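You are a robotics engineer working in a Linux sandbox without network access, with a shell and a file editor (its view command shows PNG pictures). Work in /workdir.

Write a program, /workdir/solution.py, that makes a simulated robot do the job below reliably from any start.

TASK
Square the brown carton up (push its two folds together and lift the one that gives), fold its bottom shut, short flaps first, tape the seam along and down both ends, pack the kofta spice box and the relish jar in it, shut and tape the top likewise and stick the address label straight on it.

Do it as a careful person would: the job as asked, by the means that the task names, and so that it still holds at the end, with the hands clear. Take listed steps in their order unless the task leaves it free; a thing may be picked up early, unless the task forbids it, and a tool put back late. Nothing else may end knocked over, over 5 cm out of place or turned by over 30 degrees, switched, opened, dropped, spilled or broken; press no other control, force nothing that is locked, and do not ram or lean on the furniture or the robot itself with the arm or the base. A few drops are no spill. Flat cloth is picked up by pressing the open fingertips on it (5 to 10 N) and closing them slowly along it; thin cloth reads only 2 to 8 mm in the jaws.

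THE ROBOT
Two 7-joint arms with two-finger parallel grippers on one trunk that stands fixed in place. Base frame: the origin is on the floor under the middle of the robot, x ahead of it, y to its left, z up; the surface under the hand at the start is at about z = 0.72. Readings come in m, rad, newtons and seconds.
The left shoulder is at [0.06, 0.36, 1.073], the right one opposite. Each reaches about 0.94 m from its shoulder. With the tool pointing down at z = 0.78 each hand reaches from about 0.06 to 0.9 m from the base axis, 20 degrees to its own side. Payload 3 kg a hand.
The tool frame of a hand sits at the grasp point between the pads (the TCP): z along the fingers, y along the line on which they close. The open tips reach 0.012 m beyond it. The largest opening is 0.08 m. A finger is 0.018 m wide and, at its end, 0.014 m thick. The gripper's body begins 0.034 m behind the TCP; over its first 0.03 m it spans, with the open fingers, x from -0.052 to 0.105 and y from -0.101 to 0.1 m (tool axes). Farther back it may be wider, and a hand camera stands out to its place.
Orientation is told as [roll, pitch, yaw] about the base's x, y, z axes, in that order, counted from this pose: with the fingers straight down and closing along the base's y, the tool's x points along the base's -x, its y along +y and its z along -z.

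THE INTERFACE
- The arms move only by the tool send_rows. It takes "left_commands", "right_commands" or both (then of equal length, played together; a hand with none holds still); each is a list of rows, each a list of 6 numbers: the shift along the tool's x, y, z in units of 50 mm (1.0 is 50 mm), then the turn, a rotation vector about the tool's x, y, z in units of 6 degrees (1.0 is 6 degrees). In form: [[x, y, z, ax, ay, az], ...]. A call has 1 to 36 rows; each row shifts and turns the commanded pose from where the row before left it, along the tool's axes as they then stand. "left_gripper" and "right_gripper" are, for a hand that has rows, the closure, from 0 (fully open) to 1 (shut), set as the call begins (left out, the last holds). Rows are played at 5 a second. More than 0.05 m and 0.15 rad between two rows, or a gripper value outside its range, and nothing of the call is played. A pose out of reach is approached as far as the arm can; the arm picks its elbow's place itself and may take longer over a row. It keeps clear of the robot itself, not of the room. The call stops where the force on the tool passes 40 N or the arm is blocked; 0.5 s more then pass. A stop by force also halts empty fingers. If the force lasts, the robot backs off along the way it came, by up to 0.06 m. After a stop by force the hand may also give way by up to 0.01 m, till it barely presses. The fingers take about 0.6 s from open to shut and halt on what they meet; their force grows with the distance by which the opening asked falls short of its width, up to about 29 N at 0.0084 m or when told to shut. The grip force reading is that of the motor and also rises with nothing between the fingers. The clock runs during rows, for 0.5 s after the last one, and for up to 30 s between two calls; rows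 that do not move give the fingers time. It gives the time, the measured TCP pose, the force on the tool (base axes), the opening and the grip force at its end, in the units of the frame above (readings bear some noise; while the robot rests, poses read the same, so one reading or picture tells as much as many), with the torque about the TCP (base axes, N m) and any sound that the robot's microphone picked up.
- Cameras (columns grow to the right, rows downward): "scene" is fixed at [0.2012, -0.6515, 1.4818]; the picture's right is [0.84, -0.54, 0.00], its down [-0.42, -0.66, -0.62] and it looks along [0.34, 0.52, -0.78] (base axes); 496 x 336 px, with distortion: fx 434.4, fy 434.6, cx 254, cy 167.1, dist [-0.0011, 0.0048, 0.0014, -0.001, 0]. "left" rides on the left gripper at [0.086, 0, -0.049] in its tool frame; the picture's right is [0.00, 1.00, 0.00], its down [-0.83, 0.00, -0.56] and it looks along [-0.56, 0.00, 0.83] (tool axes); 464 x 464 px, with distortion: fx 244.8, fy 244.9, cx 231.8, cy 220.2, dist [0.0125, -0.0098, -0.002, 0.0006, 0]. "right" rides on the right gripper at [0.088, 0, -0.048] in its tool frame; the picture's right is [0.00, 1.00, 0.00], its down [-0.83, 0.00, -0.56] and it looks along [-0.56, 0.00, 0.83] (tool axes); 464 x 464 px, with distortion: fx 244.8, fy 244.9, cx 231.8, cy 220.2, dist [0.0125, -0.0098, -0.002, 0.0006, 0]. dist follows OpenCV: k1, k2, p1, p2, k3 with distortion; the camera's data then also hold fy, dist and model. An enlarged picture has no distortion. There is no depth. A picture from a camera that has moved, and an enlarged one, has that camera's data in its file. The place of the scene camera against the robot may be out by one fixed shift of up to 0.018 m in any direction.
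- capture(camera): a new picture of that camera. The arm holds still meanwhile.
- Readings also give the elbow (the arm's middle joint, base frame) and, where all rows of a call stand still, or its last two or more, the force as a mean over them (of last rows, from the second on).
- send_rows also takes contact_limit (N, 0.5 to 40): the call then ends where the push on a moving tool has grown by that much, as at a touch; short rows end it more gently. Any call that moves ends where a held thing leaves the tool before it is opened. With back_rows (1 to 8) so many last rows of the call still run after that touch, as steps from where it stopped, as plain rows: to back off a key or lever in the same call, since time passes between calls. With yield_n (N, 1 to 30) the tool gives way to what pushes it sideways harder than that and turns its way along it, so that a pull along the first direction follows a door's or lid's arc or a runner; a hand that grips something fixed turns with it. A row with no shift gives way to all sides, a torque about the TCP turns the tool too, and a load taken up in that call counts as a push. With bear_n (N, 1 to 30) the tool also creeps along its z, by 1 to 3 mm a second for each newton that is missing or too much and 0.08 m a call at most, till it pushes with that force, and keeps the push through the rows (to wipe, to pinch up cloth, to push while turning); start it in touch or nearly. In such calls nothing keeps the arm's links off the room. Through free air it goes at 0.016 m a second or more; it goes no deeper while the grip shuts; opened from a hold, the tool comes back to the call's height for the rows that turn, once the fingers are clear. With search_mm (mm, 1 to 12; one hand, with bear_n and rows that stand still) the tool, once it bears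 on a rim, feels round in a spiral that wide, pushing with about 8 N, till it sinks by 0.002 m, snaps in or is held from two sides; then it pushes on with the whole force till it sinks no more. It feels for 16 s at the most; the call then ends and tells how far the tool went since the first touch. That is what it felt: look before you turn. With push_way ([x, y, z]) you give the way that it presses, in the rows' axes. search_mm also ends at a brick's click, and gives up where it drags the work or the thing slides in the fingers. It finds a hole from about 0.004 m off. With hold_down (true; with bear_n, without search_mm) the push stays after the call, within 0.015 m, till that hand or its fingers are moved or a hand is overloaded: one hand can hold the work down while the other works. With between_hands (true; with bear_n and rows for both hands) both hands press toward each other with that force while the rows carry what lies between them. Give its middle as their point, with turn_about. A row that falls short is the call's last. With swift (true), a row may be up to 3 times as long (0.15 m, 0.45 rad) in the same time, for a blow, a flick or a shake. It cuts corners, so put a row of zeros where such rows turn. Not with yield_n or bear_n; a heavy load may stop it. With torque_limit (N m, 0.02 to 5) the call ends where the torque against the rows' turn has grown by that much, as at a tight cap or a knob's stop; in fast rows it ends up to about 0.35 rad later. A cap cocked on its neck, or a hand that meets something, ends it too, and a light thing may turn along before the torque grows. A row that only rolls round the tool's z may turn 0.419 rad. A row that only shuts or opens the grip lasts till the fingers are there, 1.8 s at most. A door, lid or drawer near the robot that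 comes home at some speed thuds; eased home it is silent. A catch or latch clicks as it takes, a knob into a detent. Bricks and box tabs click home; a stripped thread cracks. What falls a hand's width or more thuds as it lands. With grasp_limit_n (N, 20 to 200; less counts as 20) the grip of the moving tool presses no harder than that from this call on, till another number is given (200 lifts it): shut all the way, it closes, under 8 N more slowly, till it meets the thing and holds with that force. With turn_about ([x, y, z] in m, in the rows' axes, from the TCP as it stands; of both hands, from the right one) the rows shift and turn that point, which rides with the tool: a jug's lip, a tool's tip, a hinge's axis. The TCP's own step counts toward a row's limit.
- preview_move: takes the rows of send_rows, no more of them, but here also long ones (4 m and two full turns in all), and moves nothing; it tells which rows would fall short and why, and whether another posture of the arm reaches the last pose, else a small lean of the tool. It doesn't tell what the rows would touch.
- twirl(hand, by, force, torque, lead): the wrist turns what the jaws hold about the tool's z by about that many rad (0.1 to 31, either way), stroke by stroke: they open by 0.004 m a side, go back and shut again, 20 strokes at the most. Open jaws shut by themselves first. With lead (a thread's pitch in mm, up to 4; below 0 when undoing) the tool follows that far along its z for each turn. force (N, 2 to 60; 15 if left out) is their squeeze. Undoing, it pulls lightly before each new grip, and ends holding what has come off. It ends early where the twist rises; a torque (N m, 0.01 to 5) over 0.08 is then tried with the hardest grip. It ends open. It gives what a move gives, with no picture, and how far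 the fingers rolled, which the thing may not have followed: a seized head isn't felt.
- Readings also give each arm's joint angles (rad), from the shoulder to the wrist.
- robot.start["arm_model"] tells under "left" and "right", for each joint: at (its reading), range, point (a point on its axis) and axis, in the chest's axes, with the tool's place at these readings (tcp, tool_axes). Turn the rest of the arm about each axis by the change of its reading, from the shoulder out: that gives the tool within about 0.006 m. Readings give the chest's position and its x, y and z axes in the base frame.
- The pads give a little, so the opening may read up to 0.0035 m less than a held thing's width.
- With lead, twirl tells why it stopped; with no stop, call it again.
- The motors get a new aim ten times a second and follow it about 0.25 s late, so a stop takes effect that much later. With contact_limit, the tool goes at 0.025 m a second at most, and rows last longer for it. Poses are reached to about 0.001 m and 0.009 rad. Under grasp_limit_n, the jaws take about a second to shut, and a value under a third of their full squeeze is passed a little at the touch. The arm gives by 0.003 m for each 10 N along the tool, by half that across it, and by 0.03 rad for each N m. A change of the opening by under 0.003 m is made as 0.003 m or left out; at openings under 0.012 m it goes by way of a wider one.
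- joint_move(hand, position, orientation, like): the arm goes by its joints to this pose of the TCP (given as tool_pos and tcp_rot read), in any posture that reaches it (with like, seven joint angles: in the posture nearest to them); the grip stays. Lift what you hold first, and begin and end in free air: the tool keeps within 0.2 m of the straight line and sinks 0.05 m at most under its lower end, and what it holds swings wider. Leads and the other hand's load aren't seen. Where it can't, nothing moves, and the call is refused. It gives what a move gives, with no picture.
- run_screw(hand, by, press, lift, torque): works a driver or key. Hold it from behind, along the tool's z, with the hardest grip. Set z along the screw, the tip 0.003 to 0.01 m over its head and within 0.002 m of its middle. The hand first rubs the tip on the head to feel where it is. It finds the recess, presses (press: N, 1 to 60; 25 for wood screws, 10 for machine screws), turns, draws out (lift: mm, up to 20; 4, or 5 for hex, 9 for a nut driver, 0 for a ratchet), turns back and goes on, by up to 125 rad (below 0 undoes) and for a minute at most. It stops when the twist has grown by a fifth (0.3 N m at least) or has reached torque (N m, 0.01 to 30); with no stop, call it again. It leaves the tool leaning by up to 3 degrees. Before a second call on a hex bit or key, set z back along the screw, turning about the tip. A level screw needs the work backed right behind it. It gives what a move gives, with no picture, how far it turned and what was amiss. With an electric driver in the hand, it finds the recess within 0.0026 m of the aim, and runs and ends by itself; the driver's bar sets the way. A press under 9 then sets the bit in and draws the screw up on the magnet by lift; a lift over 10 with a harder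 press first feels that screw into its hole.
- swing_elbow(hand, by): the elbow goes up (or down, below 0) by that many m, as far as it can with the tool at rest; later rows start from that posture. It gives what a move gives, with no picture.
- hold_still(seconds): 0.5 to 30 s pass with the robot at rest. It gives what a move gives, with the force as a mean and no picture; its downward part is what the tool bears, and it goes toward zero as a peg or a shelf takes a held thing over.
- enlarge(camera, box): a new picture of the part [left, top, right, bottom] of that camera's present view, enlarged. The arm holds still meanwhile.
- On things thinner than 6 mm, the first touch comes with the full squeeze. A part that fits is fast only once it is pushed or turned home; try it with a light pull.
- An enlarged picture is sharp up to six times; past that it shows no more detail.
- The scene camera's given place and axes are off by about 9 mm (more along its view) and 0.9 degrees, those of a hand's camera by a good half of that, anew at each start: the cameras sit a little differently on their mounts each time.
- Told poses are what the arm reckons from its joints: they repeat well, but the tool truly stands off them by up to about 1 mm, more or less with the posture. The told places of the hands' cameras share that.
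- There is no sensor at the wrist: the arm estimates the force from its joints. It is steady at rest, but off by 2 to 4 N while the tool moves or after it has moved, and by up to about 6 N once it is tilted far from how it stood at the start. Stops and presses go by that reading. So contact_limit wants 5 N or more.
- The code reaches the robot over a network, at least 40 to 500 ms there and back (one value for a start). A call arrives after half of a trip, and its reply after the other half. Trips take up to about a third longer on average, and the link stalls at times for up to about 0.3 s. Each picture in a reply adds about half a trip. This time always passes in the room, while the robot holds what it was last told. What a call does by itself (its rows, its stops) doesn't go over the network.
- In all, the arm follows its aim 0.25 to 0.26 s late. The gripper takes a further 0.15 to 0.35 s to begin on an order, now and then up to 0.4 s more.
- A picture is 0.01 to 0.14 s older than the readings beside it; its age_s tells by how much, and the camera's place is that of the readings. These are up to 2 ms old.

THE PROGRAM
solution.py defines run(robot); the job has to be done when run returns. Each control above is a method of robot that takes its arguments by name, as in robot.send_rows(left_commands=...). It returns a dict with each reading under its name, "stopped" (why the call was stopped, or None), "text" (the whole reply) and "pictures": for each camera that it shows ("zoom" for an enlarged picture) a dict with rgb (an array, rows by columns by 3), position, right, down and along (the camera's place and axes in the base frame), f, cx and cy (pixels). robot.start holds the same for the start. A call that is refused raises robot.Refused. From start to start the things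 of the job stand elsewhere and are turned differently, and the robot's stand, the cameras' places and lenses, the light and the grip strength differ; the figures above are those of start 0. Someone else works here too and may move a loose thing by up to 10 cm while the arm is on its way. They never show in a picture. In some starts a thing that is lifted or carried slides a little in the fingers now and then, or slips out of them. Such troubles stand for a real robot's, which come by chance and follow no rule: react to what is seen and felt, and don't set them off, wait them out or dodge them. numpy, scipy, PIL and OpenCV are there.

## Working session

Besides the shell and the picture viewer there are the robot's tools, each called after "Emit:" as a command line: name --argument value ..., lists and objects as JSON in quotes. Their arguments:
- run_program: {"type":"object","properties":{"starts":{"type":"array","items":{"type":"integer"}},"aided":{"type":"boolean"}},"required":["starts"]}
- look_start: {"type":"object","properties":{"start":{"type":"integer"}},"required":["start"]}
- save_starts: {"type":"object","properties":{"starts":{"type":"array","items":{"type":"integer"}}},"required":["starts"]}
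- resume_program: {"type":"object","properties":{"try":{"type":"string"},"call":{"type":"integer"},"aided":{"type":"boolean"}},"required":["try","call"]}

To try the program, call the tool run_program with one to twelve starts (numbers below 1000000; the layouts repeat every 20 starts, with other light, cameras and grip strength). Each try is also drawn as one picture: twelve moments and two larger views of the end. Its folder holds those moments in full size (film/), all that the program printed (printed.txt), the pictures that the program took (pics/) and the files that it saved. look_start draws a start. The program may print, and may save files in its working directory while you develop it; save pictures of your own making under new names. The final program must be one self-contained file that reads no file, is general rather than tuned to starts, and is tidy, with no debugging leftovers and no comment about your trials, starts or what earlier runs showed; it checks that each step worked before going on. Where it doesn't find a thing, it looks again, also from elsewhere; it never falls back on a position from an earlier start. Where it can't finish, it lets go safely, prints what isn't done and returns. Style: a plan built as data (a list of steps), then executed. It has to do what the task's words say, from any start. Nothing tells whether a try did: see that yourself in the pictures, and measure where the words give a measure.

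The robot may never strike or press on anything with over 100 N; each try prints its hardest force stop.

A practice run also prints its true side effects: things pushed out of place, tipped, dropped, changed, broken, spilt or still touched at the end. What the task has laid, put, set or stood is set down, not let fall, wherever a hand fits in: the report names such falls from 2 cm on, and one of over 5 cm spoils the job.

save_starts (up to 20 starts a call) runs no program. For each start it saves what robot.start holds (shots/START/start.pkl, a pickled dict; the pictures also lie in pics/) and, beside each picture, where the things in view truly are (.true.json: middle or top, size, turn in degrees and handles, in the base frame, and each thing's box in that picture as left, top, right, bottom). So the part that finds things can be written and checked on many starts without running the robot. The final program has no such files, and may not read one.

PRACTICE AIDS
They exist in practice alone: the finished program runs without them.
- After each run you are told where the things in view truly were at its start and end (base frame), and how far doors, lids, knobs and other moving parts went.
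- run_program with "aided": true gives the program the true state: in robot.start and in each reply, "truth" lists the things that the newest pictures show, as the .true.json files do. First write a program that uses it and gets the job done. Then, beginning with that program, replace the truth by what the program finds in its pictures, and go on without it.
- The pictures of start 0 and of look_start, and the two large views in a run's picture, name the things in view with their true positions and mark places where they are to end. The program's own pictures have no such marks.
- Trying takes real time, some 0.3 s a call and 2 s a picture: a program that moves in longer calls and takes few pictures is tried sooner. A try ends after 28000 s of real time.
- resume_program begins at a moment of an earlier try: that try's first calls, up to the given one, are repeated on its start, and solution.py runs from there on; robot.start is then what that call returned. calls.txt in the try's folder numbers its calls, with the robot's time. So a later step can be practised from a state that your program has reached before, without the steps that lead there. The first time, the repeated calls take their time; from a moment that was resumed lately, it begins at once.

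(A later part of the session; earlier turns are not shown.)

Emit:
run_program --starts '[240,241,242,243,244,245,246,247,248,249]'

```text
start 240: the program ran to its end; ended at 886 s after 380 calls; force stops 0; side effects: none; picture: runs/119_start240/film.png
truly, at the start (base frame, m): brown carton middle [0.537, -0.162, 0.722], turned -117.0 degrees; kofta spice box middle [0.514, 0.195, 0.74], turned -170.0 degrees; brown carton inside top [0.497, -0.141, 0.798], turned -117.0 degrees; relish jar middle [0.473, 0.052, 0.752], turned 154.0 degrees; address label middle [0.633, 0.122, 0.795], turned -118.0 degrees; brown carton front top flap middle [0.616, -0.202, 0.722], turned to 0.0 degrees (shut 90.0, open 0.0); brown carton left top flap middle [0.628, -0.169, 0.728], turned to 0.0 degrees (shut 90.0, open 0.0); leaflet middle [0.855, -0.246, 0.853], turned -101.0 degrees; brown carton back top flap middle [0.547, -0.336, 0.731], turned to 0.0 degrees (shut 90.0, open 0.0); brown carton left wall middle [0.553, -0.13, 0.728], turned to 2.0 degrees (shut 90.0, open 0.0); brown carton right top flap middle [0.528, -0.365, 0.724], turned to -0.0 degrees (shut 90.0, open 0.0); brown carton back wall middle [0.468, -0.295, 0.731], turned to 178.0 degrees (shut 90.0, open 0.0); label feeder middle [0.656, 0.11, 0.757], turned -118.0 degrees; brown carton right wall middle [0.452, -0.326, 0.724], turned to 2.0 degrees (shut 90.0, open 0.0); brown carton left bottom flap middle [0.477, -0.092, 0.728], turned to 0.0 degrees (shut 90.0, open 0.0); brown carton front bottom flap middle [0.458, -0.121, 0.722], turned to 0.0 degrees (shut 90.0, open 0.0)
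truly, at the end (base frame, m): brown carton middle [0.487, -0.122, 0.773], turned 20.0 degrees; address label middle [0.489, -0.17, 0.825], turned -71.0 degrees; brown carton front top flap middle [0.5, -0.158, 0.823], turned to 90.2 degrees (shut 90.0, open 0.0); brown carton back top flap middle [0.53, -0.23, 0.823], turned to 90.0 degrees (shut 90.0, open 0.0); brown carton left top flap middle [0.445, -0.218, 0.819], turned to 89.9 degrees (shut 90.0, open 0.0); brown carton back wall middle [0.543, -0.265, 0.772], turned to 91.7 degrees (shut 90.0, open 0.0); brown carton left wall middle [0.41, -0.232, 0.772], turned to 88.3 degrees (shut 90.0, open 0.0); brown carton right top flap middle [0.584, -0.17, 0.819], turned to 89.9 degrees (shut 90.0, open 0.0); brown carton right wall middle [0.62, -0.156, 0.772], turned to 88.3 degrees (shut 90.0, open 0.0); red tape gun middle [0.57, -0.647, 0.749], turned 37.0 degrees; label feeder middle [0.656, 0.11, 0.757], turned -118.0 degrees
truly, parts that move: brown carton front top flap turns from 90 (shut) to 0 (open) degrees: 0 at the start, -99.6 to 90.3 on the way, 90.2 at the end; brown carton left top flap turns from 90 (shut) to 0 (open) degrees: 0 at the start, -0.1 to 118.8 on the way, 89.9 at the end; brown carton back top flap turns from 90 (shut) to 0 (open) degrees: 0 at the start, -99.9 to 90.6 on the way, 90 at the end; brown carton left wall turns from 90 (shut) to 0 (open) degrees: 2 at the start, 2 to 135 on the way, 88.3 at the end; brown carton right top flap turns from 90 (shut) to 0 (open) degrees: -0 at the start, -0 to 121.7 on the way, 89.9 at the end; brown carton back wall turns from 90 (shut) to 0 (open) degrees: 178 at the start, 45 to 178 on the way, 91.7 at the end; brown carton right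 wall turns from 90 (shut) to 0 (open) degrees: 2 at the start, 2 to 135 on the way, 88.3 at the end; brown carton left bottom flap turns from 90 (shut) to 0 (open) degrees: 0 at the start, 0 to 113 on the way, 89.7 at the end
The carton is packed, taped and labelled.

start 241: the program ran to its end; ended at 1012 s after 423 calls; force stops 0; side effects: none; picture: runs/119_start241/film.png
truly, at the start (base frame, m): brown carton middle [0.55, -0.175, 0.722], turned -90.0 degrees; kofta spice box middle [0.508, 0.16, 0.74], turned 68.0 degrees; brown carton inside top [0.505, -0.175, 0.798], turned -90.0 degrees; relish jar middle [0.414, 0.169, 0.752], turned 52.0 degrees; address label middle [0.645, 0.08, 0.795], turned -90.0 degrees; brown carton back wall middle [0.55, -0.325, 0.731], turned to 178.0 degrees (shut 90.0, open 0.0); brown carton back top flap middle [0.639, -0.325, 0.731], turned to 0.0 degrees (shut 90.0, open 0.0); brown carton back bottom flap middle [0.461, -0.325, 0.731], turned to 0.0 degrees (shut 90.0, open 0.0); brown carton front top flap middle [0.639, -0.175, 0.722], turned to 0.0 degrees (shut 90.0, open 0.0); brown carton left wall middle [0.55, -0.14, 0.728], turned to 2.0 degrees (shut 90.0, open 0.0); brown carton left top flap middle [0.635, -0.14, 0.728], turned to 0.0 degrees (shut 90.0, open 0.0); label feeder middle [0.671, 0.08, 0.757], turned -90.0 degrees; brown carton front bottom flap middle [0.461, -0.175, 0.722], turned to 0.0 degrees (shut 90.0, open 0.0); brown carton left bottom flap middle [0.465, -0.14, 0.728], turned to 0.0 degrees (shut 90.0, open 0.0); leaflet middle [0.899, -0.25, 0.853], turned -90.0 degrees
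truly, at the end (base frame, m): brown carton middle [0.497, -0.118, 0.773], turned 19.0 degrees; address label middle [0.5, -0.162, 0.825], turned -70.0 degrees; brown carton front top flap middle [0.509, -0.154, 0.823], turned to 90.2 degrees (shut 90.0, open 0.0); brown carton back top flap middle [0.537, -0.227, 0.823], turned to 90.0 degrees (shut 90.0, open 0.0); brown carton left top flap middle [0.453, -0.214, 0.819], turned to 89.9 degrees (shut 90.0, open 0.0); brown carton back wall middle [0.549, -0.263, 0.772], turned to 91.2 degrees (shut 90.0, open 0.0); brown carton left wall middle [0.417, -0.227, 0.772], turned to 88.8 degrees (shut 90.0, open 0.0); brown carton right top flap middle [0.593, -0.167, 0.819], turned to 89.9 degrees (shut 90.0, open 0.0); brown carton right wall middle [0.629, -0.154, 0.772], turned to 88.8 degrees (shut 90.0, open 0.0); red tape gun middle [0.519, -0.604, 0.749], turned 12.0 degrees; label feeder middle [0.671, 0.08, 0.757], turned -90.0 degrees
truly, parts that move: brown carton back wall turns from 90 (shut) to 0 (open) degrees: 178 at the start, 45 to 178 on the way, 91.2 at the end; brown carton back top flap turns from 90 (shut) to 0 (open) degrees: 0 at the start, -99 to 90.3 on the way, 90 at the end; brown carton back bottom flap turns from 90 (shut) to 0 (open) degrees: 0 at the start, -14.6 to 90.5 on the way, 89.9 at the end; brown carton front top flap turns from 90 (shut) to 0 (open) degrees: 0 at the start, -98.7 to 90.3 on the way, 90.2 at the end; brown carton left wall turns from 90 (shut) to 0 (open) degrees: 2 at the start, 2 to 135 on the way, 88.8 at the end; brown carton left top flap turns from 90 (shut) to 0 (open) degrees: 0 at the start, 0 to 118.8 on the way, 89.9 at the end; brown carton front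 bottom flap turns from 90 (shut) to 0 (open) degrees: 0 at the start, -2.3 to 90.3 on the way, 90 at the end; brown carton left bottom flap turns from 90 (shut) to 0 (open) degrees: 0 at the start, 0 to 113.2 on the way, 89.7 at the end
Trouble on trying to tape the bottom: stopped in row 6 (right hand): the held thing left the tool; the commanded pose is now the measured one
Trouble on trying to pack the relish jar: the jar is not where it was
The carton is packed, taped and labelled.

start 242: the program ran to its end; ended at 948 s after 396 calls; force stops 0; side effects: none; picture: runs/119_start242/film.png
truly, at the start (base frame, m): brown carton middle [0.513, -0.157, 0.722], turned -107.0 degrees; kofta spice box middle [0.416, 0.185, 0.74], turned -137.0 degrees; brown carton inside top [0.47, -0.145, 0.798], turned -107.0 degrees; relish jar middle [0.461, 0.05, 0.752], turned -33.0 degrees; address label middle [0.609, 0.102, 0.795], turned -112.0 degrees; brown carton back top flap middle [0.555, -0.326, 0.731], turned to 0.0 degrees (shut 90.0, open 0.0); brown carton front top flap middle [0.598, -0.183, 0.722], turned to 0.0 degrees (shut 90.0, open 0.0); brown carton left top flap middle [0.604, -0.148, 0.728], turned to 0.0 degrees (shut 90.0, open 0.0); brown carton right top flap middle [0.542, -0.359, 0.724], turned to -0.0 degrees (shut 90.0, open 0.0); brown carton back wall middle [0.47, -0.301, 0.731], turned to 178.0 degrees (shut 90.0, open 0.0); leaflet middle [0.842, -0.198, 0.853], turned -91.0 degrees; brown carton left wall middle [0.523, -0.124, 0.728], turned to 2.0 degrees (shut 90.0, open 0.0); brown carton right wall middle [0.46, -0.335, 0.724], turned to 2.0 degrees (shut 90.0, open 0.0); brown carton back bottom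 flap middle [0.385, -0.276, 0.731], turned to 0.0 degrees (shut 90.0, open 0.0); brown carton front bottom flap middle [0.428, -0.132, 0.722], turned to 0.0 degrees (shut 90.0, open 0.0); brown carton left bottom flap middle [0.442, -0.1, 0.728], turned to 0.0 degrees (shut 90.0, open 0.0)
truly, at the end (base frame, m): brown carton middle [0.478, -0.09, 0.772], turned 23.0 degrees; address label middle [0.482, -0.134, 0.825], turned -66.0 degrees; brown carton front top flap middle [0.493, -0.125, 0.823], turned to 90.2 degrees (shut 90.0, open 0.0); brown carton back top flap middle [0.525, -0.195, 0.823], turned to 90.0 degrees (shut 90.0, open 0.0); brown carton left top flap middle [0.441, -0.188, 0.819], turned to 89.9 degrees (shut 90.0, open 0.0); brown carton back wall middle [0.54, -0.231, 0.772], turned to 90.8 degrees (shut 90.0, open 0.0); brown carton left wall middle [0.406, -0.204, 0.772], turned to 89.2 degrees (shut 90.0, open 0.0); brown carton right top flap middle [0.577, -0.132, 0.819], turned to 89.9 degrees (shut 90.0, open 0.0); red tape gun middle [0.528, -0.511, 0.749], turned 14.0 degrees; brown carton right wall middle [0.612, -0.117, 0.772], turned to 89.2 degrees (shut 90.0, open 0.0); label feeder middle [0.634, 0.092, 0.757], turned -111.0 degrees
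truly, parts that move: brown carton back top flap turns from 90 (shut) to 0 (open) degrees: 0 at the start, -99.8 to 90.6 on the way, 90 at the end; brown carton front top flap turns from 90 (shut) to 0 (open) degrees: 0 at the start, -99.8 to 90.3 on the way, 90.2 at the end; brown carton left top flap turns from 90 (shut) to 0 (open) degrees: 0 at the start, 0 to 120.2 on the way, 89.9 at the end; brown carton right top flap turns from 90 (shut) to 0 (open) degrees: -0 at the start, -0 to 119.2 on the way, 89.9 at the end; brown carton back wall turns from 90 (shut) to 0 (open) degrees: 178 at the start, 45 to 178 on the way, 90.8 at the end; brown carton left wall turns from 90 (shut) to 0 (open) degrees: 2 at the start, 2 to 135 on the way, 89.2 at the end; brown carton right wall turns from 90 (shut) to 0 (open) degrees: 2 at the start, 2 to 135 on the way, 89.2 at the end; brown carton back bottom flap turns from 90 (shut) to 0 (open) degrees: 0 at the start, -19.2 to 90.3 on the way, 90 at the end
The carton is packed, taped and labelled.

start 243: the program ran to its end; ended at 847 s after 384 calls; force stops 0; side effects: none; picture: runs/119_start243/film.png
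truly, at the start (base frame, m): brown carton middle [0.559, -0.137, 0.722], turned -120.0 degrees; kofta spice box middle [0.331, 0.099, 0.74], turned -86.0 degrees; brown carton inside top [0.521, -0.114, 0.798], turned -120.0 degrees; relish jar middle [0.464, 0.093, 0.752], turned 173.0 degrees; address label middle [0.595, 0.13, 0.795], turned -90.0 degrees; label feeder middle [0.621, 0.13, 0.757], turned -90.0 degrees; brown carton back top flap middle [0.56, -0.311, 0.731], turned to 0.0 degrees (shut 90.0, open 0.0); brown carton right top flap middle [0.539, -0.339, 0.724], turned to -0.0 degrees (shut 90.0, open 0.0); brown carton back wall middle [0.484, -0.266, 0.731], turned to 178.0 degrees (shut 90.0, open 0.0); brown carton right wall middle [0.466, -0.297, 0.724], turned to 2.0 degrees (shut 90.0, open 0.0); brown carton front top flap middle [0.636, -0.182, 0.722], turned to 0.0 degrees (shut 90.0, open 0.0); brown carton left top flap middle [0.65, -0.149, 0.728], turned to 0.0 degrees (shut 90.0, open 0.0); leaflet middle [0.849, -0.2, 0.853], turned -90.0 degrees; brown carton left wall middle [0.577, -0.107, 0.728], turned to 2.0 degrees (shut 90.0, open 0.0); brown carton back bottom flap middle [0.407, -0.221, 0.731], turned to 0.0 degrees (shut 90.0, open 0.0); brown carton left bottom flap middle [0.504, -0.064, 0.728], turned to 0.0 degrees (shut 90.0, open 0.0)
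truly, at the end (base frame, m): brown carton middle [0.476, -0.095, 0.773], turned 23.0 degrees; address label middle [0.482, -0.138, 0.825], turned -67.0 degrees; brown carton front top flap middle [0.491, -0.13, 0.823], turned to 90.2 degrees (shut 90.0, open 0.0); brown carton back top flap middle [0.524, -0.2, 0.823], turned to 90.0 degrees (shut 90.0, open 0.0); brown carton left top flap middle [0.44, -0.194, 0.819], turned to 89.9 degrees (shut 90.0, open 0.0); brown carton back wall middle [0.539, -0.235, 0.772], turned to 91.0 degrees (shut 90.0, open 0.0); brown carton left wall middle [0.405, -0.21, 0.772], turned to 89.0 degrees (shut 90.0, open 0.0); brown carton right top flap middle [0.575, -0.136, 0.819], turned to 89.9 degrees (shut 90.0, open 0.0); brown carton right wall middle [0.61, -0.12, 0.772], turned to 89.0 degrees (shut 90.0, open 0.0); red tape gun middle [0.467, -0.558, 0.749], turned 12.0 degrees; label feeder middle [0.621, 0.13, 0.757], turned -90.0 degrees
truly, parts that move: brown carton back top flap turns from 90 (shut) to 0 (open) degrees: 0 at the start, -100 to 90.3 on the way, 90 at the end; brown carton right top flap turns from 90 (shut) to 0 (open) degrees: -0 at the start, -0 to 120.3 on the way, 89.9 at the end; brown carton back wall turns from 90 (shut) to 0 (open) degrees: 178 at the start, 45 to 178 on the way, 91 at the end; brown carton right wall turns from 90 (shut) to 0 (open) degrees: 2 at the start, 2 to 135 on the way, 89 at the end; brown carton front top flap turns from 90 (shut) to 0 (open) degrees: 0 at the start, -98.9 to 90.3 on the way, 90.2 at the end; brown carton left top flap turns from 90 (shut) to 0 (open) degrees: 0 at the start, 0 to 119.7 on the way, 89.9 at the end; brown carton left wall turns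 from 90 (shut) to 0 (open) degrees: 2 at the start, 2 to 135 on the way, 89 at the end; brown carton back bottom flap turns from 90 (shut) to 0 (open) degrees: 0 at the start, -19.2 to 90.5 on the way, 89.9 at the end
The carton is packed, taped and labelled.

start 244: the program ran to its end; ended at 886 s after 395 calls; force stops 0; side effects: none; picture: runs/119_start244/film.png
truly, at the start (base frame, m): brown carton middle [0.493, -0.256, 0.722], turned -70.0 degrees; kofta spice box middle [0.499, 0.092, 0.74], turned 28.0 degrees; brown carton inside top [0.451, -0.271, 0.798], turned -70.0 degrees; relish jar middle [0.503, -0.029, 0.752], turned -13.0 degrees; address label middle [0.654, 0.002, 0.795], turned -65.0 degrees; brown carton back wall middle [0.544, -0.397, 0.731], turned to 178.0 degrees (shut 90.0, open 0.0); brown carton back bottom flap middle [0.46, -0.427, 0.731], turned to 0.0 degrees (shut 90.0, open 0.0); brown carton back top flap middle [0.627, -0.367, 0.731], turned to 0.0 degrees (shut 90.0, open 0.0); brown carton right bottom flap middle [0.475, -0.459, 0.724], turned to -0.0 degrees (shut 90.0, open 0.0); brown carton left wall middle [0.482, -0.223, 0.728], turned to 2.0 degrees (shut 90.0, open 0.0); brown carton front bottom flap middle [0.41, -0.286, 0.722], turned to 0.0 degrees (shut 90.0, open 0.0); brown carton front top flap middle [0.577, -0.226, 0.722], turned to 0.0 degrees (shut 90.0, open 0.0); brown carton left bottom flap middle [0.402, -0.251, 0.728], turned to 0.0 degrees (shut 90.0, open 0.0); brown carton left top flap middle [0.562, -0.194, 0.728], turned to 0.0 degrees (shut 90.0, open 0.0); leaflet middle [0.808, -0.348, 0.853], turned -93.0 degrees; red tape gun middle [0.518, -0.606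, 0.749], turned 13.0 degrees
truly, at the end (base frame, m): brown carton middle [0.509, -0.152, 0.773], turned 23.0 degrees; address label middle [0.515, -0.197, 0.825], turned -67.0 degrees; brown carton front top flap middle [0.524, -0.188, 0.823], turned to 90.1 degrees (shut 90.0, open 0.0); brown carton back top flap middle [0.556, -0.258, 0.823], turned to 90.0 degrees (shut 90.0, open 0.0); brown carton left top flap middle [0.472, -0.251, 0.819], turned to 89.8 degrees (shut 90.0, open 0.0); brown carton back wall middle [0.571, -0.293, 0.772], turned to 91.1 degrees (shut 90.0, open 0.0); brown carton left wall middle [0.437, -0.266, 0.772], turned to 88.9 degrees (shut 90.0, open 0.0); brown carton right top flap middle [0.608, -0.194, 0.819], turned to 89.8 degrees (shut 90.0, open 0.0); brown carton right wall middle [0.643, -0.179, 0.772], turned to 88.9 degrees (shut 90.0, open 0.0); red tape gun middle [0.513, -0.606, 0.749], turned 14.0 degrees; leaflet middle [0.808, -0.348, 0.853], turned -93.0 degrees; label feeder middle [0.678, 0.013, 0.757], turned -65.0 degrees
truly, parts that move: brown carton back wall turns from 90 (shut) to 0 (open) degrees: 178 at the start, 45 to 178 on the way, 91.1 at the end; brown carton back bottom flap turns from 90 (shut) to 0 (open) degrees: 0 at the start, -19.4 to 90.4 on the way, 89.9 at the end; brown carton back top flap turns from 90 (shut) to 0 (open) degrees: 0 at the start, -98.9 to 90.6 on the way, 90 at the end; brown carton right bottom flap turns from 90 (shut) to 0 (open) degrees: -0 at the start, -0 to 114.7 on the way, 89.7 at the end; brown carton left wall turns from 90 (shut) to 0 (open) degrees: 2 at the start, 2 to 135 on the way, 88.9 at the end; brown carton front bottom flap turns from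 90 (shut) to 0 (open) degrees: 0 at the start, -2.4 to 90.3 on the way, 89.9 at the end; brown carton front top flap turns from 90 (shut) to 0 (open) degrees: 0 at the start, -98.5 to 90.3 on the way, 90.1 at the end; brown carton left bottom flap turns from 90 (shut) to 0 (open) degrees: 0 at the start, 0 to 110.8 on the way, 89.7 at the end
The carton is packed, taped and labelled.

start 245: the program ran to its end; ended at 880 s after 405 calls; force stops 0; side effects: none; picture: runs/119_start245/film.png
truly, at the start (base frame, m): brown carton middle [0.518, -0.052, 0.722], turned -110.0 degrees; kofta spice box middle [0.519, 0.266, 0.74], turned -146.0 degrees; brown carton inside top [0.476, -0.037, 0.798], turned -110.0 degrees; relish jar middle [0.537, 0.155, 0.752], turned 51.0 degrees; address label middle [0.677, 0.128, 0.795], turned -95.0 degrees; brown carton back wall middle [0.467, -0.193, 0.731], turned to 178.0 degrees (shut 90.0, open 0.0); brown carton back top flap middle [0.55, -0.223, 0.731], turned to 0.0 degrees (shut 90.0, open 0.0); brown carton right wall middle [0.455, -0.226, 0.724], turned to 2.0 degrees (shut 90.0, open 0.0); brown carton back bottom flap middle [0.383, -0.163, 0.731], turned to 0.0 degrees (shut 90.0, open 0.0); brown carton left wall middle [0.53, -0.019, 0.728], turned to 2.0 degrees (shut 90.0, open 0.0); brown carton front top flap middle [0.602, -0.082, 0.722], turned to 0.0 degrees (shut 90.0, open 0.0); brown carton right top flap middle [0.535, -0.255, 0.724], turned to -0.0 degrees (shut 90.0, open 0.0); brown carton left top flap middle [0.61, -0.048, 0.728], turned to 0.0 degrees (shut 90.0, open 0.0); brown carton front bottom flap middle [0.435, -0.022, 0.722], turned to 0.0 degrees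 (shut 90.0, open 0.0); brown carton right bottom flap middle [0.375, -0.197, 0.724], turned to -0.0 degrees (shut 90.0, open 0.0); brown carton left bottom flap middle [0.45, 0.01, 0.728], turned to 0.0 degrees (shut 90.0, open 0.0)
truly, at the end (base frame, m): brown carton middle [0.512, -0.064, 0.773], turned 18.0 degrees; address label middle [0.515, -0.107, 0.825], turned -72.0 degrees; brown carton front top flap middle [0.524, -0.1, 0.823], turned to 90.2 degrees (shut 90.0, open 0.0); brown carton back top flap middle [0.552, -0.172, 0.823], turned to 90.1 degrees (shut 90.0, open 0.0); brown carton left top flap middle [0.467, -0.158, 0.819], turned to 89.9 degrees (shut 90.0, open 0.0); brown carton back wall middle [0.563, -0.208, 0.772], turned to 91.6 degrees (shut 90.0, open 0.0); brown carton left wall middle [0.431, -0.171, 0.772], turned to 88.4 degrees (shut 90.0, open 0.0); brown carton right top flap middle [0.608, -0.114, 0.819], turned to 89.9 degrees (shut 90.0, open 0.0); red tape gun middle [0.592, -0.466, 0.749], turned 6.0 degrees; brown carton right wall middle [0.644, -0.101, 0.772], turned to 88.4 degrees (shut 90.0, open 0.0); label feeder middle [0.702, 0.126, 0.757], turned -95.0 degrees
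truly, parts that move: brown carton back wall turns from 90 (shut) to 0 (open) degrees: 178 at the start, 45 to 178 on the way, 91.6 at the end; brown carton back top flap turns from 90 (shut) to 0 (open) degrees: 0 at the start, -98.7 to 90.3 on the way, 90.1 at the end; brown carton right wall turns from 90 (shut) to 0 (open) degrees: 2 at the start, 2 to 135 on the way, 88.4 at the end; brown carton back bottom flap turns from 90 (shut) to 0 (open) degrees: 0 at the start, -12.8 to 90.3 on the way, 89.9 at the end; brown carton left wall turns from 90 (shut) to 0 (open) degrees: 2 at the start, 2 to 135 on the way, 88.4 at the end; brown carton front top flap turns from 90 (shut) to 0 (open) degrees: 0 at the start, -99.6 to 90.3 on the way, 90.2 at the end; brown carton right top flap turns from 90 (shut) to 0 (open) degrees: -0 at the start, -0 to 121.4 on the way, 89.9 at the end; brown carton left top flap turns from 90 (shut) to 0 (open) degrees: 0 at the start, 0 to 118.4 on the way, 89.9 at the end
The carton is packed, taped and labelled.

start 246: the program ran to its end; ended at 855 s after 375 calls; force stops 0; side effects: none; picture: runs/119_start246/film.png
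truly, at the start (base frame, m): brown carton middle [0.6, -0.125, 0.722], turned -90.0 degrees; kofta spice box middle [0.475, 0.192, 0.74], turned 3.0 degrees; brown carton inside top [0.555, -0.125, 0.798], turned -90.0 degrees; relish jar middle [0.496, 0.027, 0.752], turned 95.0 degrees; address label middle [0.695, 0.13, 0.795], turned -90.0 degrees; label feeder middle [0.721, 0.13, 0.757], turned -90.0 degrees; brown carton back wall middle [0.6, -0.275, 0.731], turned to 178.0 degrees (shut 90.0, open 0.0); brown carton back bottom flap middle [0.511, -0.275, 0.731], turned to 0.0 degrees (shut 90.0, open 0.0); brown carton right wall middle [0.6, -0.31, 0.724], turned to 2.0 degrees (shut 90.0, open 0.0); brown carton back top flap middle [0.689, -0.275, 0.731], turned to 0.0 degrees (shut 90.0, open 0.0); brown carton front bottom flap middle [0.511, -0.125, 0.722], turned to 0.0 degrees (shut 90.0, open 0.0); brown carton left wall middle [0.6, -0.09, 0.728], turned to 2.0 degrees (shut 90.0, open 0.0); brown carton left bottom flap middle [0.515, -0.09, 0.728], turned to 0.0 degrees (shut 90.0, open 0.0); brown carton front top flap middle [0.689, -0.125, 0.722], turned to 0.0 degrees (shut 90.0, open 0.0); red tape gun middle [0.564, -0.556, 0.749], turned 10.0 degrees; brown carton left top flap middle [0.685, -0.09, 0.728], turned to 0.0 degrees (shut 90.0, open 0.0)
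truly, at the end (base frame, m): brown carton middle [0.524, -0.092, 0.773], turned 18.0 degrees; address label middle [0.525, -0.137, 0.825], turned -72.0 degrees; brown carton front top flap middle [0.536, -0.129, 0.823], turned to 90.2 degrees (shut 90.0, open 0.0); brown carton back top flap middle [0.565, -0.201, 0.823], turned to 90.0 degrees (shut 90.0, open 0.0); brown carton left top flap middle [0.48, -0.187, 0.819], turned to 89.9 degrees (shut 90.0, open 0.0); brown carton back wall middle [0.577, -0.237, 0.772], turned to 91.7 degrees (shut 90.0, open 0.0); brown carton left wall middle [0.444, -0.2, 0.772], turned to 88.3 degrees (shut 90.0, open 0.0); brown carton right top flap middle [0.621, -0.142, 0.819], turned to 89.9 degrees (shut 90.0, open 0.0); brown carton right wall middle [0.656, -0.129, 0.772], turned to 88.3 degrees (shut 90.0, open 0.0); red tape gun middle [0.563, -0.554, 0.749], turned 12.0 degrees
truly, parts that move: brown carton back wall turns from 90 (shut) to 0 (open) degrees: 178 at the start, 45 to 178 on the way, 91.7 at the end; brown carton back bottom flap turns from 90 (shut) to 0 (open) degrees: 0 at the start, -13.8 to 90.5 on the way, 89.9 at the end; brown carton right wall turns from 90 (shut) to 0 (open) degrees: 2 at the start, 2 to 135 on the way, 88.3 at the end; brown carton back top flap turns from 90 (shut) to 0 (open) degrees: 0 at the start, -98.9 to 90.3 on the way, 90 at the end; brown carton front bottom flap turns from 90 (shut) to 0 (open) degrees: 0 at the start, -2.4 to 90.3 on the way, 89.9 at the end; brown carton left wall turns from 90 (shut) to 0 (open) degrees: 2 at the start, 2 to 135 on the way, 88.3 at the end; brown carton left bottom flap turns from 90 (shut) to 0 (open) degrees: 0 at the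 start, 0 to 115.2 on the way, 89.7 at the end; brown carton front top flap turns from 90 (shut) to 0 (open) degrees: 0 at the start, -98.7 to 90.3 on the way, 90.2 at the end
The carton is packed, taped and labelled.

start 247: the program ran to its end; ended at 543 s after 242 calls; force stops 0; side effects: none; picture: runs/119_start247/film.png
truly, at the start (base frame, m): brown carton middle [0.489, -0.215, 0.722], turned -86.0 degrees; kofta spice box middle [0.405, 0.08, 0.74], turned 60.0 degrees; brown carton inside top [0.444, -0.219, 0.798], turned -86.0 degrees; relish jar middle [0.4, -0.021, 0.752], turned 126.0 degrees; address label middle [0.587, -0.024, 0.795], turned -91.0 degrees; label feeder middle [0.613, -0.025, 0.757], turned -91.0 degrees; brown carton back bottom flap middle [0.411, -0.371, 0.731], turned to 0.0 degrees (shut 90.0, open 0.0); brown carton back wall middle [0.5, -0.365, 0.731], turned to 178.0 degrees (shut 90.0, open 0.0); red tape gun middle [0.477, -0.559, 0.749], turned 11.0 degrees; brown carton back top flap middle [0.588, -0.358, 0.731], turned to 0.0 degrees (shut 90.0, open 0.0); brown carton front bottom flap middle [0.4, -0.222, 0.722], turned to 0.0 degrees (shut 90.0, open 0.0); brown carton left bottom flap middle [0.402, -0.186, 0.728], turned to 0.0 degrees (shut 90.0, open 0.0); brown carton left top flap middle [0.571, -0.174, 0.728], turned to 0.0 degrees (shut 90.0, open 0.0); brown carton left wall middle [0.486, -0.18, 0.728], turned to 2.0 degrees (shut 90.0, open 0.0); brown carton front top flap middle [0.577, -0.209, 0.722], turned to 0.0 degrees (shut 90.0, open 0.0)
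truly, at the end (base frame, m): brown carton middle [0.433, -0.173, 0.846], turned -149.0 degrees; kofta spice box middle [0.368, 0.18, 0.74], turned 180.0 degrees; brown carton inside top [0.473, -0.239, 0.891], turned -149.0 degrees; relish jar middle [0.549, 0.15, 0.752], turned 128.0 degrees; address label middle [0.587, -0.024, 0.795], turned -91.0 degrees; brown carton right bottom flap middle [0.409, -0.28, 0.893], turned to 90.0 degrees (shut 90.0, open 0.0); brown carton front bottom flap middle [0.453, -0.206, 0.897], turned to 90.3 degrees (shut 90.0, open 0.0); brown carton back bottom flap middle [0.488, -0.275, 0.897], turned to 90.3 degrees (shut 90.0, open 0.0); brown carton right wall middle [0.375, -0.299, 0.846], turned to 87.4 degrees (shut 90.0, open 0.0); brown carton left bottom flap middle [0.533, -0.201, 0.893], turned to 90.0 degrees (shut 90.0, open 0.0); brown carton back wall middle [0.508, -0.308, 0.846], turned to 92.6 degrees (shut 90.0, open 0.0); brown carton left wall middle [0.566, -0.182, 0.846], turned to 87.4 degrees (shut 90.0, open 0.0); brown carton front top flap middle [0.434, -0.174, 0.758], turned to 1.1 degrees (shut 90.0, open 0.0); brown carton right top flap middle [0.375, -0.299, 0.762], turned to -0.0 degrees (shut 90.0, open 0.0); brown carton back top flap middle [0.508, -0.307, 0.758], turned to 1.1 degrees (shut 90.0, open 0.0); red tape gun middle [0.478, -0.617, 0.749], turned 12.0 degrees
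truly, parts that move: brown carton back bottom flap turns from 90 (shut) to 0 (open) degrees: 0 at the start, -19.1 to 90.4 on the way, 90.3 at the end; brown carton back wall turns from 90 (shut) to 0 (open) degrees: 178 at the start, 45 to 178 on the way, 92.6 at the end; brown carton back top flap turns from 90 (shut) to 0 (open) degrees: 0 at the start, 0 to 5.4 on the way, 1.1 at the end; brown carton front bottom flap turns from 90 (shut) to 0 (open) degrees: 0 at the start, -2.3 to 90.3 on the way, 90.3 at the end; brown carton left bottom flap turns from 90 (shut) to 0 (open) degrees: 0 at the start, 0 to 113.9 on the way, 90 at the end; brown carton left top flap turns from 90 (shut) to 0 (open) degrees: 0 at the start, 0 to 0 on the way, 0 at the end; brown carton left wall turns from 90 (shut) to 0 (open) degrees: 2 at the start, 2 to 135 on the way, 87.4 at the end; brown carton front top flap turns from 90 (shut) to 0 (open) degrees: 0 at the start, -1.5 to 3.4 on the way, 1.1 at the end
Trouble on trying to make room: stopped in row 5 (left hand): the held thing left the tool; the commanded pose is now the measured one
Trouble on trying to tape the bottom: left hand out of reach, approached as far as the arm can: row 10 (row 10: the arm would meet the other arm; short by 0.031 m and 0.0 rad)
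Trouble on trying to turn it upright: left hand out of reach, approached as far as the arm can: row 16 (row 16: joint 5 at its end (1 is at the shoulder); short by 0.011 m and 0.052 rad)
Trouble on trying to turn it upright: left hand out of reach, approached as far as the arm can: row 16 (row 16: joint 5 at its end (1 is at the shoulder); short by 0.011 m and 0.052 rad)
Trouble on trying to turn it upright: left hand out of reach, approached as far as the arm can: row 16 (row 16: joint 5 at its end (1 is at the shoulder); short by 0.011 m and 0.052 rad)
Stopped, as it doesn't work. Not done: turn it upright; spread the top open; pack the spice box; pack the relish jar; fold the top's far short flap; fold the top's near short flap; raise the top's long flaps; fold the top's long flaps; tape the top; make room for labelling; peel the label off; lay the label on the lid; press the label on

start 248: the program ran to its end; ended at 967 s after 371 calls; force stops 0; side effects: none; picture: runs/119_start248/film.png
truly, at the start (base frame, m): brown carton middle [0.51, -0.131, 0.722], turned -108.0 degrees; kofta spice box middle [0.389, 0.166, 0.74], turned -67.0 degrees; brown carton inside top [0.467, -0.117, 0.798], turned -108.0 degrees; relish jar middle [0.53, 0.296, 0.752], turned -72.0 degrees; address label middle [0.543, 0.103, 0.795], turned -83.0 degrees; brown carton back top flap middle [0.547, -0.302, 0.731], turned to 0.0 degrees (shut 90.0, open 0.0); leaflet middle [0.82, -0.134, 0.853], turned -88.0 degrees; brown carton front top flap middle [0.594, -0.159, 0.722], turned to 0.0 degrees (shut 90.0, open 0.0); brown carton left top flap middle [0.602, -0.125, 0.728], turned to 0.0 degrees (shut 90.0, open 0.0); label feeder middle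 [0.569, 0.106, 0.757], turned -83.0 degrees; brown carton back wall middle [0.463, -0.274, 0.731], turned to 178.0 degrees (shut 90.0, open 0.0); brown carton left wall middle [0.521, -0.098, 0.728], turned to 2.0 degrees (shut 90.0, open 0.0); brown carton back bottom flap middle [0.379, -0.246, 0.731], turned to 0.0 degrees (shut 90.0, open 0.0); brown carton front bottom flap middle [0.425, -0.104, 0.722], turned to 0.0 degrees (shut 90.0, open 0.0); brown carton left bottom flap middle [0.44, -0.072, 0.728], turned to 0.0 degrees (shut 90.0, open 0.0); red tape gun middle [0.494, -0.498, 0.749], turned 8.0 degrees
truly, at the end (base frame, m): brown carton middle [0.493, -0.131, 0.773], turned 28.0 degrees; address label middle [0.501, -0.171, 0.825], turned -62.0 degrees; brown carton front top flap middle [0.511, -0.165, 0.823], turned to 90.2 degrees (shut 90.0, open 0.0); brown carton left top flap middle [0.464, -0.232, 0.819], turned to 89.8 degrees (shut 90.0, open 0.0); brown carton back top flap middle [0.548, -0.233, 0.823], turned to 89.9 degrees (shut 90.0, open 0.0); brown carton left wall middle [0.43, -0.251, 0.772], turned to 89.3 degrees (shut 90.0, open 0.0); brown carton back wall middle [0.566, -0.266, 0.772], turned to 90.7 degrees (shut 90.0, open 0.0); brown carton right top flap middle [0.595, -0.165, 0.819], turned to 89.8 degrees (shut 90.0, open 0.0); red tape gun middle [0.495, -0.499, 0.749], turned 10.0 degrees; brown carton right wall middle [0.629, -0.147, 0.772], turned to 89.3 degrees (shut 90.0, open 0.0); label feeder middle [0.569, 0.106, 0.757], turned -83.0 degrees
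truly, parts that move: brown carton back top flap turns from 90 (shut) to 0 (open) degrees: 0 at the start, -99.4 to 90.6 on the way, 89.9 at the end; brown carton front top flap turns from 90 (shut) to 0 (open) degrees: 0 at the start, -96.6 to 90.3 on the way, 90.2 at the end; brown carton left top flap turns from 90 (shut) to 0 (open) degrees: 0 at the start, 0 to 120.2 on the way, 89.8 at the end; brown carton back wall turns from 90 (shut) to 0 (open) degrees: 178 at the start, 45 to 178 on the way, 90.7 at the end; brown carton left wall turns from 90 (shut) to 0 (open) degrees: 2 at the start, 2 to 135 on the way, 89.3 at the end; brown carton back bottom flap turns from 90 (shut) to 0 (open) degrees: 0 at the start, -18.2 to 90.3 on the way, 89.9 at the end; brown carton front bottom flap turns from 90 (shut) to 0 (open) degrees: 0 at the start, -2.3 to 90.3 on the way, 89.9 at the end; brown carton left bottom flap turns from 90 (shut) to 0 (open) degrees: 0 at the start, 0 to 113.2 on the way, 89.7 at the end
The carton is packed, taped and labelled.

start 249: the program ran to its end; ended at 828 s after 377 calls; force stops 0; side effects: none; picture: runs/119_start249/film.png
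truly, at the start (base frame, m): brown carton middle [0.569, -0.215, 0.722], turned -96.0 degrees; kofta spice box middle [0.6, -0.003, 0.74], turned -99.0 degrees; brown carton inside top [0.525, -0.21, 0.798], turned -96.0 degrees; relish jar middle [0.611, 0.164, 0.752], turned -70.0 degrees; address label middle [0.722, 0.042, 0.795], turned -79.0 degrees; brown carton back wall middle [0.552, -0.364, 0.731], turned to 178.0 degrees (shut 90.0, open 0.0); brown carton back bottom flap middle [0.464, -0.354, 0.731], turned to 0.0 degrees (shut 90.0, open 0.0); brown carton right wall middle [0.548, -0.399, 0.724], turned to 2.0 degrees (shut 90.0, open 0.0); brown carton right bottom flap middle [0.464, -0.389, 0.724], turned to -0.0 degrees (shut 90.0, open 0.0); brown carton back top flap middle [0.641, -0.374, 0.731], turned to 0.0 degrees (shut 90.0, open 0.0); brown carton front bottom flap middle [0.481, -0.205, 0.722], turned to 0.0 degrees (shut 90.0, open 0.0); brown carton left wall middle [0.573, -0.18, 0.728], turned to 2.0 degrees (shut 90.0, open 0.0); brown carton left bottom flap middle [0.489, -0.17, 0.728], turned to 0.0 degrees (shut 90.0, open 0.0); brown carton front top flap middle [0.657, -0.225, 0.722], turned to 0.0 degrees (shut 90.0, open 0.0); label feeder middle [0.748, 0.047, 0.757], turned -79.0 degrees; brown carton left top flap middle [0.657, -0.189, 0.728], turned to 0.0 degrees (shut 90.0, open 0.0)
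truly, at the end (base frame, m): brown carton middle [0.539, -0.07, 0.773], turned 15.0 degrees; address label middle [0.542, -0.113, 0.825], turned -75.0 degrees; brown carton back top flap middle [0.573, -0.181, 0.823], turned to 90.0 degrees (shut 90.0, open 0.0); brown carton front top flap middle [0.549, -0.107, 0.823], turned to 90.2 degrees (shut 90.0, open 0.0); brown carton left top flap middle [0.489, -0.162, 0.819], turned to 89.9 degrees (shut 90.0, open 0.0); brown carton back wall middle [0.582, -0.218, 0.772], turned to 91.6 degrees (shut 90.0, open 0.0); brown carton right top flap middle [0.632, -0.126, 0.819], turned to 89.9 degrees (shut 90.0, open 0.0); brown carton left wall middle [0.453, -0.173, 0.772], turned to 88.4 degrees (shut 90.0, open 0.0); brown carton right wall middle [0.669, -0.115, 0.772], turned to 88.4 degrees (shut 90.0, open 0.0); red tape gun middle [0.614, -0.561, 0.749], turned -10.0 degrees; label feeder middle [0.748, 0.047, 0.757], turned -79.0 degrees
truly, parts that move: brown carton back wall turns from 90 (shut) to 0 (open) degrees: 178 at the start, 45 to 178 on the way, 91.6 at the end; brown carton back bottom flap turns from 90 (shut) to 0 (open) degrees: 0 at the start, -15.4 to 90.3 on the way, 89.9 at the end; brown carton right wall turns from 90 (shut) to 0 (open) degrees: 2 at the start, 2 to 135 on the way, 88.4 at the end; brown carton right bottom flap turns from 90 (shut) to 0 (open) degrees: -0 at the start, -0 to 116.8 on the way, 89.7 at the end; brown carton back top flap turns from 90 (shut) to 0 (open) degrees: 0 at the start, -99.1 to 90.5 on the way, 90 at the end; brown carton front bottom flap turns from 90 (shut) to 0 (open) degrees: 0 at the start, -2.4 to 90.3 on the way, 90 at the end; brown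 carton left wall turns from 90 (shut) to 0 (open) degrees: 2 at the start, 2 to 135 on the way, 88.4 at the end; brown carton left bottom flap turns from 90 (shut) to 0 (open) degrees: 0 at the start, 0 to 114 on the way, 89.7 at the end
The carton is packed, taped and labelled.
```

```bash
cd /workdir/dev
sed -n '/^def turn_over/,/^def tape_seam/p' src/*.py | head -60; sed -n '/^def choose_spots/,/^def /p;/^def plan_room/,/^def /p' src/j_room.py | head -5; grep -n "^def " src/j_room.py src/f_poses.py; sed -n '1,95p' src/j_room.py
```

```text
def turn_over(job):
    """Both hands squeeze the carton and turn it upright, in two quarter turns."""
    arms, goal = job.arms, job.spots["work"]
    turns = flip_turns(job.carton, goal)
    ready = squeezing(turns[0][0], -90, -0.015)
    arms.fly_both([pose.raised(0.2) for pose in ready], [pose.raised(0.06) for pose in ready], grips=(0.4, 0.4))
    for start, end, corner in turns:
        first, *turning, last = quarter_turn(start, end, corner)
        arms.go_both(squeezing(start, -90, -0.015), step=0.02)
        arms.go_both(first, step=0.006, rest=1)
        arms.go_both(*turning, step=0.018, spin=7)
        arms.go_both([pose.raised(-0.005) for pose in last], step=0.002, contact_limit=7)
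        arms.go_both(squeezing(end, 0, -0.015), step=0.01)
    job.rim = RIM_UPRIGHT
    arms.go_both(*[squeezing((goal, TABLE + up), roll, -0.025)
                   for up, roll in ((0.09, 0), (0.12, -30), (0.15, -60), (0.18, -90), (0.32, -90))])
    job.measure_standing(OPEN, goal)

# ---------------------------------------------------------------- steps: flaps and tape

def fold_by_edge(job, hand, flap):
    """Takes a long flap by its edge and folds it flat; the push is mostly downward, so the carton stays put."""
    arms, start = job.arms, min(flap.angle, 55)

    def on_edge(angle, push=0.0015):
        return flap.on_edge(angle, hand_axes(flap.out, lean=np.interp(angle, (-20, 0, 60), (33, 25, 35))), push)

    arms.fly(hand, on_edge(start, -0.008).raised(0.05), on_edge(start, -0.008), grip=1, step=0.03, rest=1)
    arms.go(hand, on_edge(start), step=0.005, rest=2)
    arms.go(hand, *map(on_edge, np.arange(start + 3, 60, 3)), step=0.005)
    arms.go(hand, *[flap.on_face(angle, radius, hand_axes(flap.out, lean=38))
                    for angle, radius in ((65, 0.062), (75, 0.05), (85, 0.045), (92, 0.042))], step=0.006, rest=2)


def fold_long_flaps(job):
    """The left hand holds the short flaps down while the right folds one long flap; then it folds the other."""
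    arms, carton = job.arms, job.carton
    left, right = job.flap(LEFT_SIDE), job.flap(RIGHT_SIDE)
    holding = tip_at(carton.at(0, 0.03, job.rim - 0.008), hand_axes(carton.across, lean=12))
    waiting = Pose(right.hinge + right.out * 0.08 + Z * 0.17, hand_axes(right.out, lean=25))
    arms.fly_both([holding.raised(0.14), waiting], grips=(0, 1))
    if left.angle < 25:
        arms.go("left", holding.raised(0.06), step=0.03)
        arms.go("left", holding, step=0.006, rest=2)
        fold_by_edge(job, "right", right)
        arms.go("left", holding.raised(0.04), holding.raised(0.13), step=0.02)
        fold_by_edge(job, "left", left)
    else:
        fold_by_edge(job, "left", left)
        fold_by_edge(job, "right", right)
    arms.go_both([arms.aim[hand].moved(Z * 0.09 + flap.out * 0.02) for hand, flap in zip(HANDS, (left, right))], step=0.015)
    job.measure_standing((45, 85, 45, 85))


def hold_seam(job, along):
    """The left fingers, one on each long flap, press them flat."""
    pose = astride_seam(job.carton, job.rim, along)
    job.arms.fly("left", pose.moved(Z * 0.11 + job.carton.across * 0.03), pose.raised(0.055), grip=0)
    job.arms.go("left", pose, step=0.006, rest=1)

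def choose_spots(job):
    """Picks the places where the carton is squared, stood up and worked on: in reach and clear of what must stay."""
    fixed = job.blocks_besides("carton", "jar", "box")
    lasting = job.blocks_besides("carton", "jar", "box", "gun") + blocks_of("gun", job.rightward(job.places["gun"], max(GUN_ASIDE)))
    flat, sweep, sheet = job.carton, squaring_room(), sheet_room(Place(0, 0))
src/j_room.py:4:def choose_spots(job):
src/j_room.py:47:def grasp_margin(job, name, hand, pose, blocks):
src/j_room.py:54:def best_grasp(job, name, hand, poses):
src/j_room.py:63:def open_carton(job):
src/j_room.py:67:def handy(job, name, place):
src/j_room.py:74:def take(job, name, hand, grasps):
src/j_room.py:94:def still_held(job):
src/j_room.py:99:def release(job):
src/j_room.py:104:def set_down(job, pose):
src/j_room.py:115:def leeway(job, blocks):
src/j_room.py:120:def relocate(job, name):
src/j_room.py:159:def misplaced(job, name):
src/j_room.py:164:def arrange(job, name):
src/j_room.py:172:def room_is_clear(job):
src/j_room.py:177:def clear_room(job):
src/f_poses.py:10:def pitched(way, pitch):
src/f_poses.py:15:def squaring(base, angle, push, lift=0.0):
src/f_poses.py:27:def drifted(flat, angle):
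src/f_poses.py:32:def roof_pinch(lying, shear, pitch):
src/f_poses.py:39:def down_to_roof(lying, shear):
src/f_poses.py:45:def lifted_by_roof(pinch, lying):
src/f_poses.py:51:def stood_down(place, tilt=0.0):
src/f_poses.py:58:def astride_corners(carton, shear, gap=0.0):
src/f_poses.py:100:def gun_on(carton, rim, along, up, pitch):
src/f_poses.py:107:def astride_seam(carton, rim, along):
src/f_poses.py:112:def label_pinch(label, back=0.0):
src/f_poses.py:117:def label_held(carton, along, up, pitch):
src/f_poses.py:122:def gun_blocks(hand):
src/f_poses.py:129:def skimming(start, end):
src/f_poses.py:137:def squeezing(pivot, roll, push):
src/f_poses.py:150:def quarter_turn(start, end, corner, push=0.006):
src/f_poses.py:159:def flip_turns(carton, goal):
src/f_poses.py:166:def moving_grasps(name, place):
src/f_poses.py:176:def packing_grasp(name, place, camera_way, floor=0.0):
src/f_poses.py:182:def packing_grasps(name, place):
src/f_poses.py:190:def hand_shape(opening):
src/f_poses.py:194:def hand_points(poses, opening=0.0):
src/f_poses.py:198:def face_points(faces):
src/f_poses.py:203:def underside(*clouds):
src/f_poses.py:211:def placed(points, place):
src/f_poses.py:215:def clearance(points, blocks):
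src/f_poses.py:222:def reach_margin(hand, poses):
src/f_poses.py:233:def sheet_room(*places):
src/f_poses.py:239:def corners_between(start, goal):
src/f_poses.py:245:def squaring_room():
src/f_poses.py:254:def standing_room():
src/f_poses.py:260:def taping_extremes(carton, rim):
src/f_poses.py:264:def working_room(yaw):

# ---------------------------------------------------------------- steps: making room

def choose_spots(job):
    """Picks the places where the carton is squared, stood up and worked on: in reach and clear of what must stay."""
    fixed = job.blocks_besides("carton", "jar", "box")
    lasting = job.blocks_besides("carton", "jar", "box", "gun") + blocks_of("gun", job.rightward(job.places["gun"], max(GUN_ASIDE)))
    flat, sweep, sheet = job.carton, squaring_room(), sheet_room(Place(0, 0))

    def way_room(place):
        return clearance(placed(sheet, place), fixed)

    def for_squaring(place):
        left, right = zip(*[squaring(drifted(place, angle), angle, 0) for angle in (2, 90, 137)])
        pinches = down_to_roof(place.shifted(DRIFT), 88)
        pinches += lifted_by_roof(pinches[-1], place)
        reach = min(reach_margin("left", [*left[:2], *pinches]), reach_margin("right", right) - 0.018)
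        support = job.table_margin(np.array([place.at(along, -HEIGHT / 2) for along in (-0.12, 0.27)])) - 0.02
        way = max(map(way_room, corners_between(flat, place))) + 0.008
        effort = 0.03 * place.distance(flat) + 0.0003 * abs(place.yaw - flat.yaw)
        return min(clearance(placed(sweep, place), fixed), reach, support, way, 0.015) - effort

    def for_standing(place):
        reach = reach_margin("left", [stood_down(place).raised(0.05), astride_corners(place, 70, 0.025)[0]])
        support = job.table_margin(place.at()) - 0.14
        return min(clearance(placed(stand, place), fixed), reach, support, 0.025) - 0.02 * place.distance(work)

    def for_working(place):
        reach = min(reach_margin("right", taping_extremes(place, RIM_INVERTED) + taping_extremes(place, RIM_UPRIGHT)),
                    reach_margin("left", [astride_seam(place, RIM_INVERTED, 0.05).raised(0.13)]))
        support = job.table_margin(place.at()) - 0.12
        room = clearance(place.at(z=0) + rooms[place.yaw], lasting)
        handle = np.linalg.norm((place.at(-0.332) - SHOULDER["right"])[:2]) - 0.11
        packing = 0.57 - np.linalg.norm((place.at() - SHOULDER["right"])[:2])
        return min(room, reach, support, handle, packing, 0.02) - 0.0004 * place.yaw - 0.02 * abs(place.y + 0.16)

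    rooms, stand = {yaw: working_room(yaw) for yaw in (15, 20, 25, 30)}, standing_room()
    work = max((Place(*p) for p in product(np.arange(0.45, 0.6, 0.01), np.arange(-0.25, -0.07, 0.015), rooms)), key=for_working)
    upend = max((Place(x, y, -90) for x, y in product(np.arange(0.44, 0.62, 0.02), np.arange(-0.24, 0, 0.02))), key=for_standing)
    shifts = product(np.arange(-8, 9) * 0.015, np.arange(-12, 4) * 0.015, (0, np.clip(-90 - flat.yaw, -12, 12)))
    square = max((flat.shifted(*shift) for shift in shifts), key=for_squaring)
    corner = max(corners_between(flat, square), key=way_room)
    job.spots = {"flat": flat, "corner": corner, "square": square, "stand": upend, "work": work}
    job.needed = underside(sheet_room(flat, corner), placed(sweep, square), placed(stand, upend), work.at(z=0) + rooms[work.yaw])


def grasp_margin(job, name, hand, pose, blocks):
    """The room and reach that a hand has to spare when it takes the thing in that pose."""
    reach = reach_margin(hand, [pose, pose.raised(0.2)])
    margin = reach if reach < -0.01 else min(reach, 0.025, clearance(hand_points([pose], OPENING[name]), blocks))
    return margin - 0.015 * sum(pose.unlikeness(other) < 0.2 for other in job.barred)


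def best_grasp(job, name, hand, poses):
    """The easiest of the poses, and its margin."""
    margins = [grasp_margin(job, name, hand, pose, job.blocks_besides(name)) for pose in poses]
    efforts = [0.00004 * abs(twist_and_lean(hand, pose)[0] - (60 if hand == "right" else -70))
               + 0.1 * np.linalg.norm(pose.p - job.places[name].at()) for pose in poses]
    best = np.argmax(np.subtract(margins, efforts))
    return poses[best], margins[best]


def open_carton(job):
    return standing_block(job.carton if job.rim == RIM_UPRIGHT else job.spots["work"], RIM_UPRIGHT, 50)


def handy(job, name, place):
    """The margin with which the right hand can take the thing from that place when the carton stands open."""
    blocks = job.blocks_besides(name, "box", "carton") + [open_carton(job)]
    poses = packing_grasps(name, place)[::2 if name == "jar" else 1]
    return max(grasp_margin(job, name, "right", pose, blocks) for pose in poses)


def take(job, name, hand, grasps):
    """Looks at the thing from just above and shuts the fingers on it. Returns the grasp."""
    arms = job.arms
    pose, margin = best_grasp(job, name, hand, grasps(name, job.places[name]))
    require(margin > -0.008, f"the {hand} hand can't get at the {name}")
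    arms.rise(hand)
    arms.fly(hand, pose.at_height(1.03), pose.raised(0.14), grip=1 - OPENING[name] / 0.08, rest=1)
    for height in (0.06, 0.0):
        job.confirm(name, hand)
        pose = min(grasps(name, job.places[name]), key=pose.unlikeness)
        if arms.go(hand, pose.raised(height), rest=1, **({} if height else {"contact_limit": 12})):
            job.barred.append(pose)
            raise Trouble(f"the hand met something on its way down to the {name}")
    job.held = (name, hand, pose)
    arms.go(hand, grip=1, rest=4)
    del job.shapes[name]
    require(abs(arms.width(hand) - THICKNESS[name]) < 0.007, f"the {name} is not properly between the fingers")
    return pose


def still_held(job):
    name, hand, _ = job.held
```

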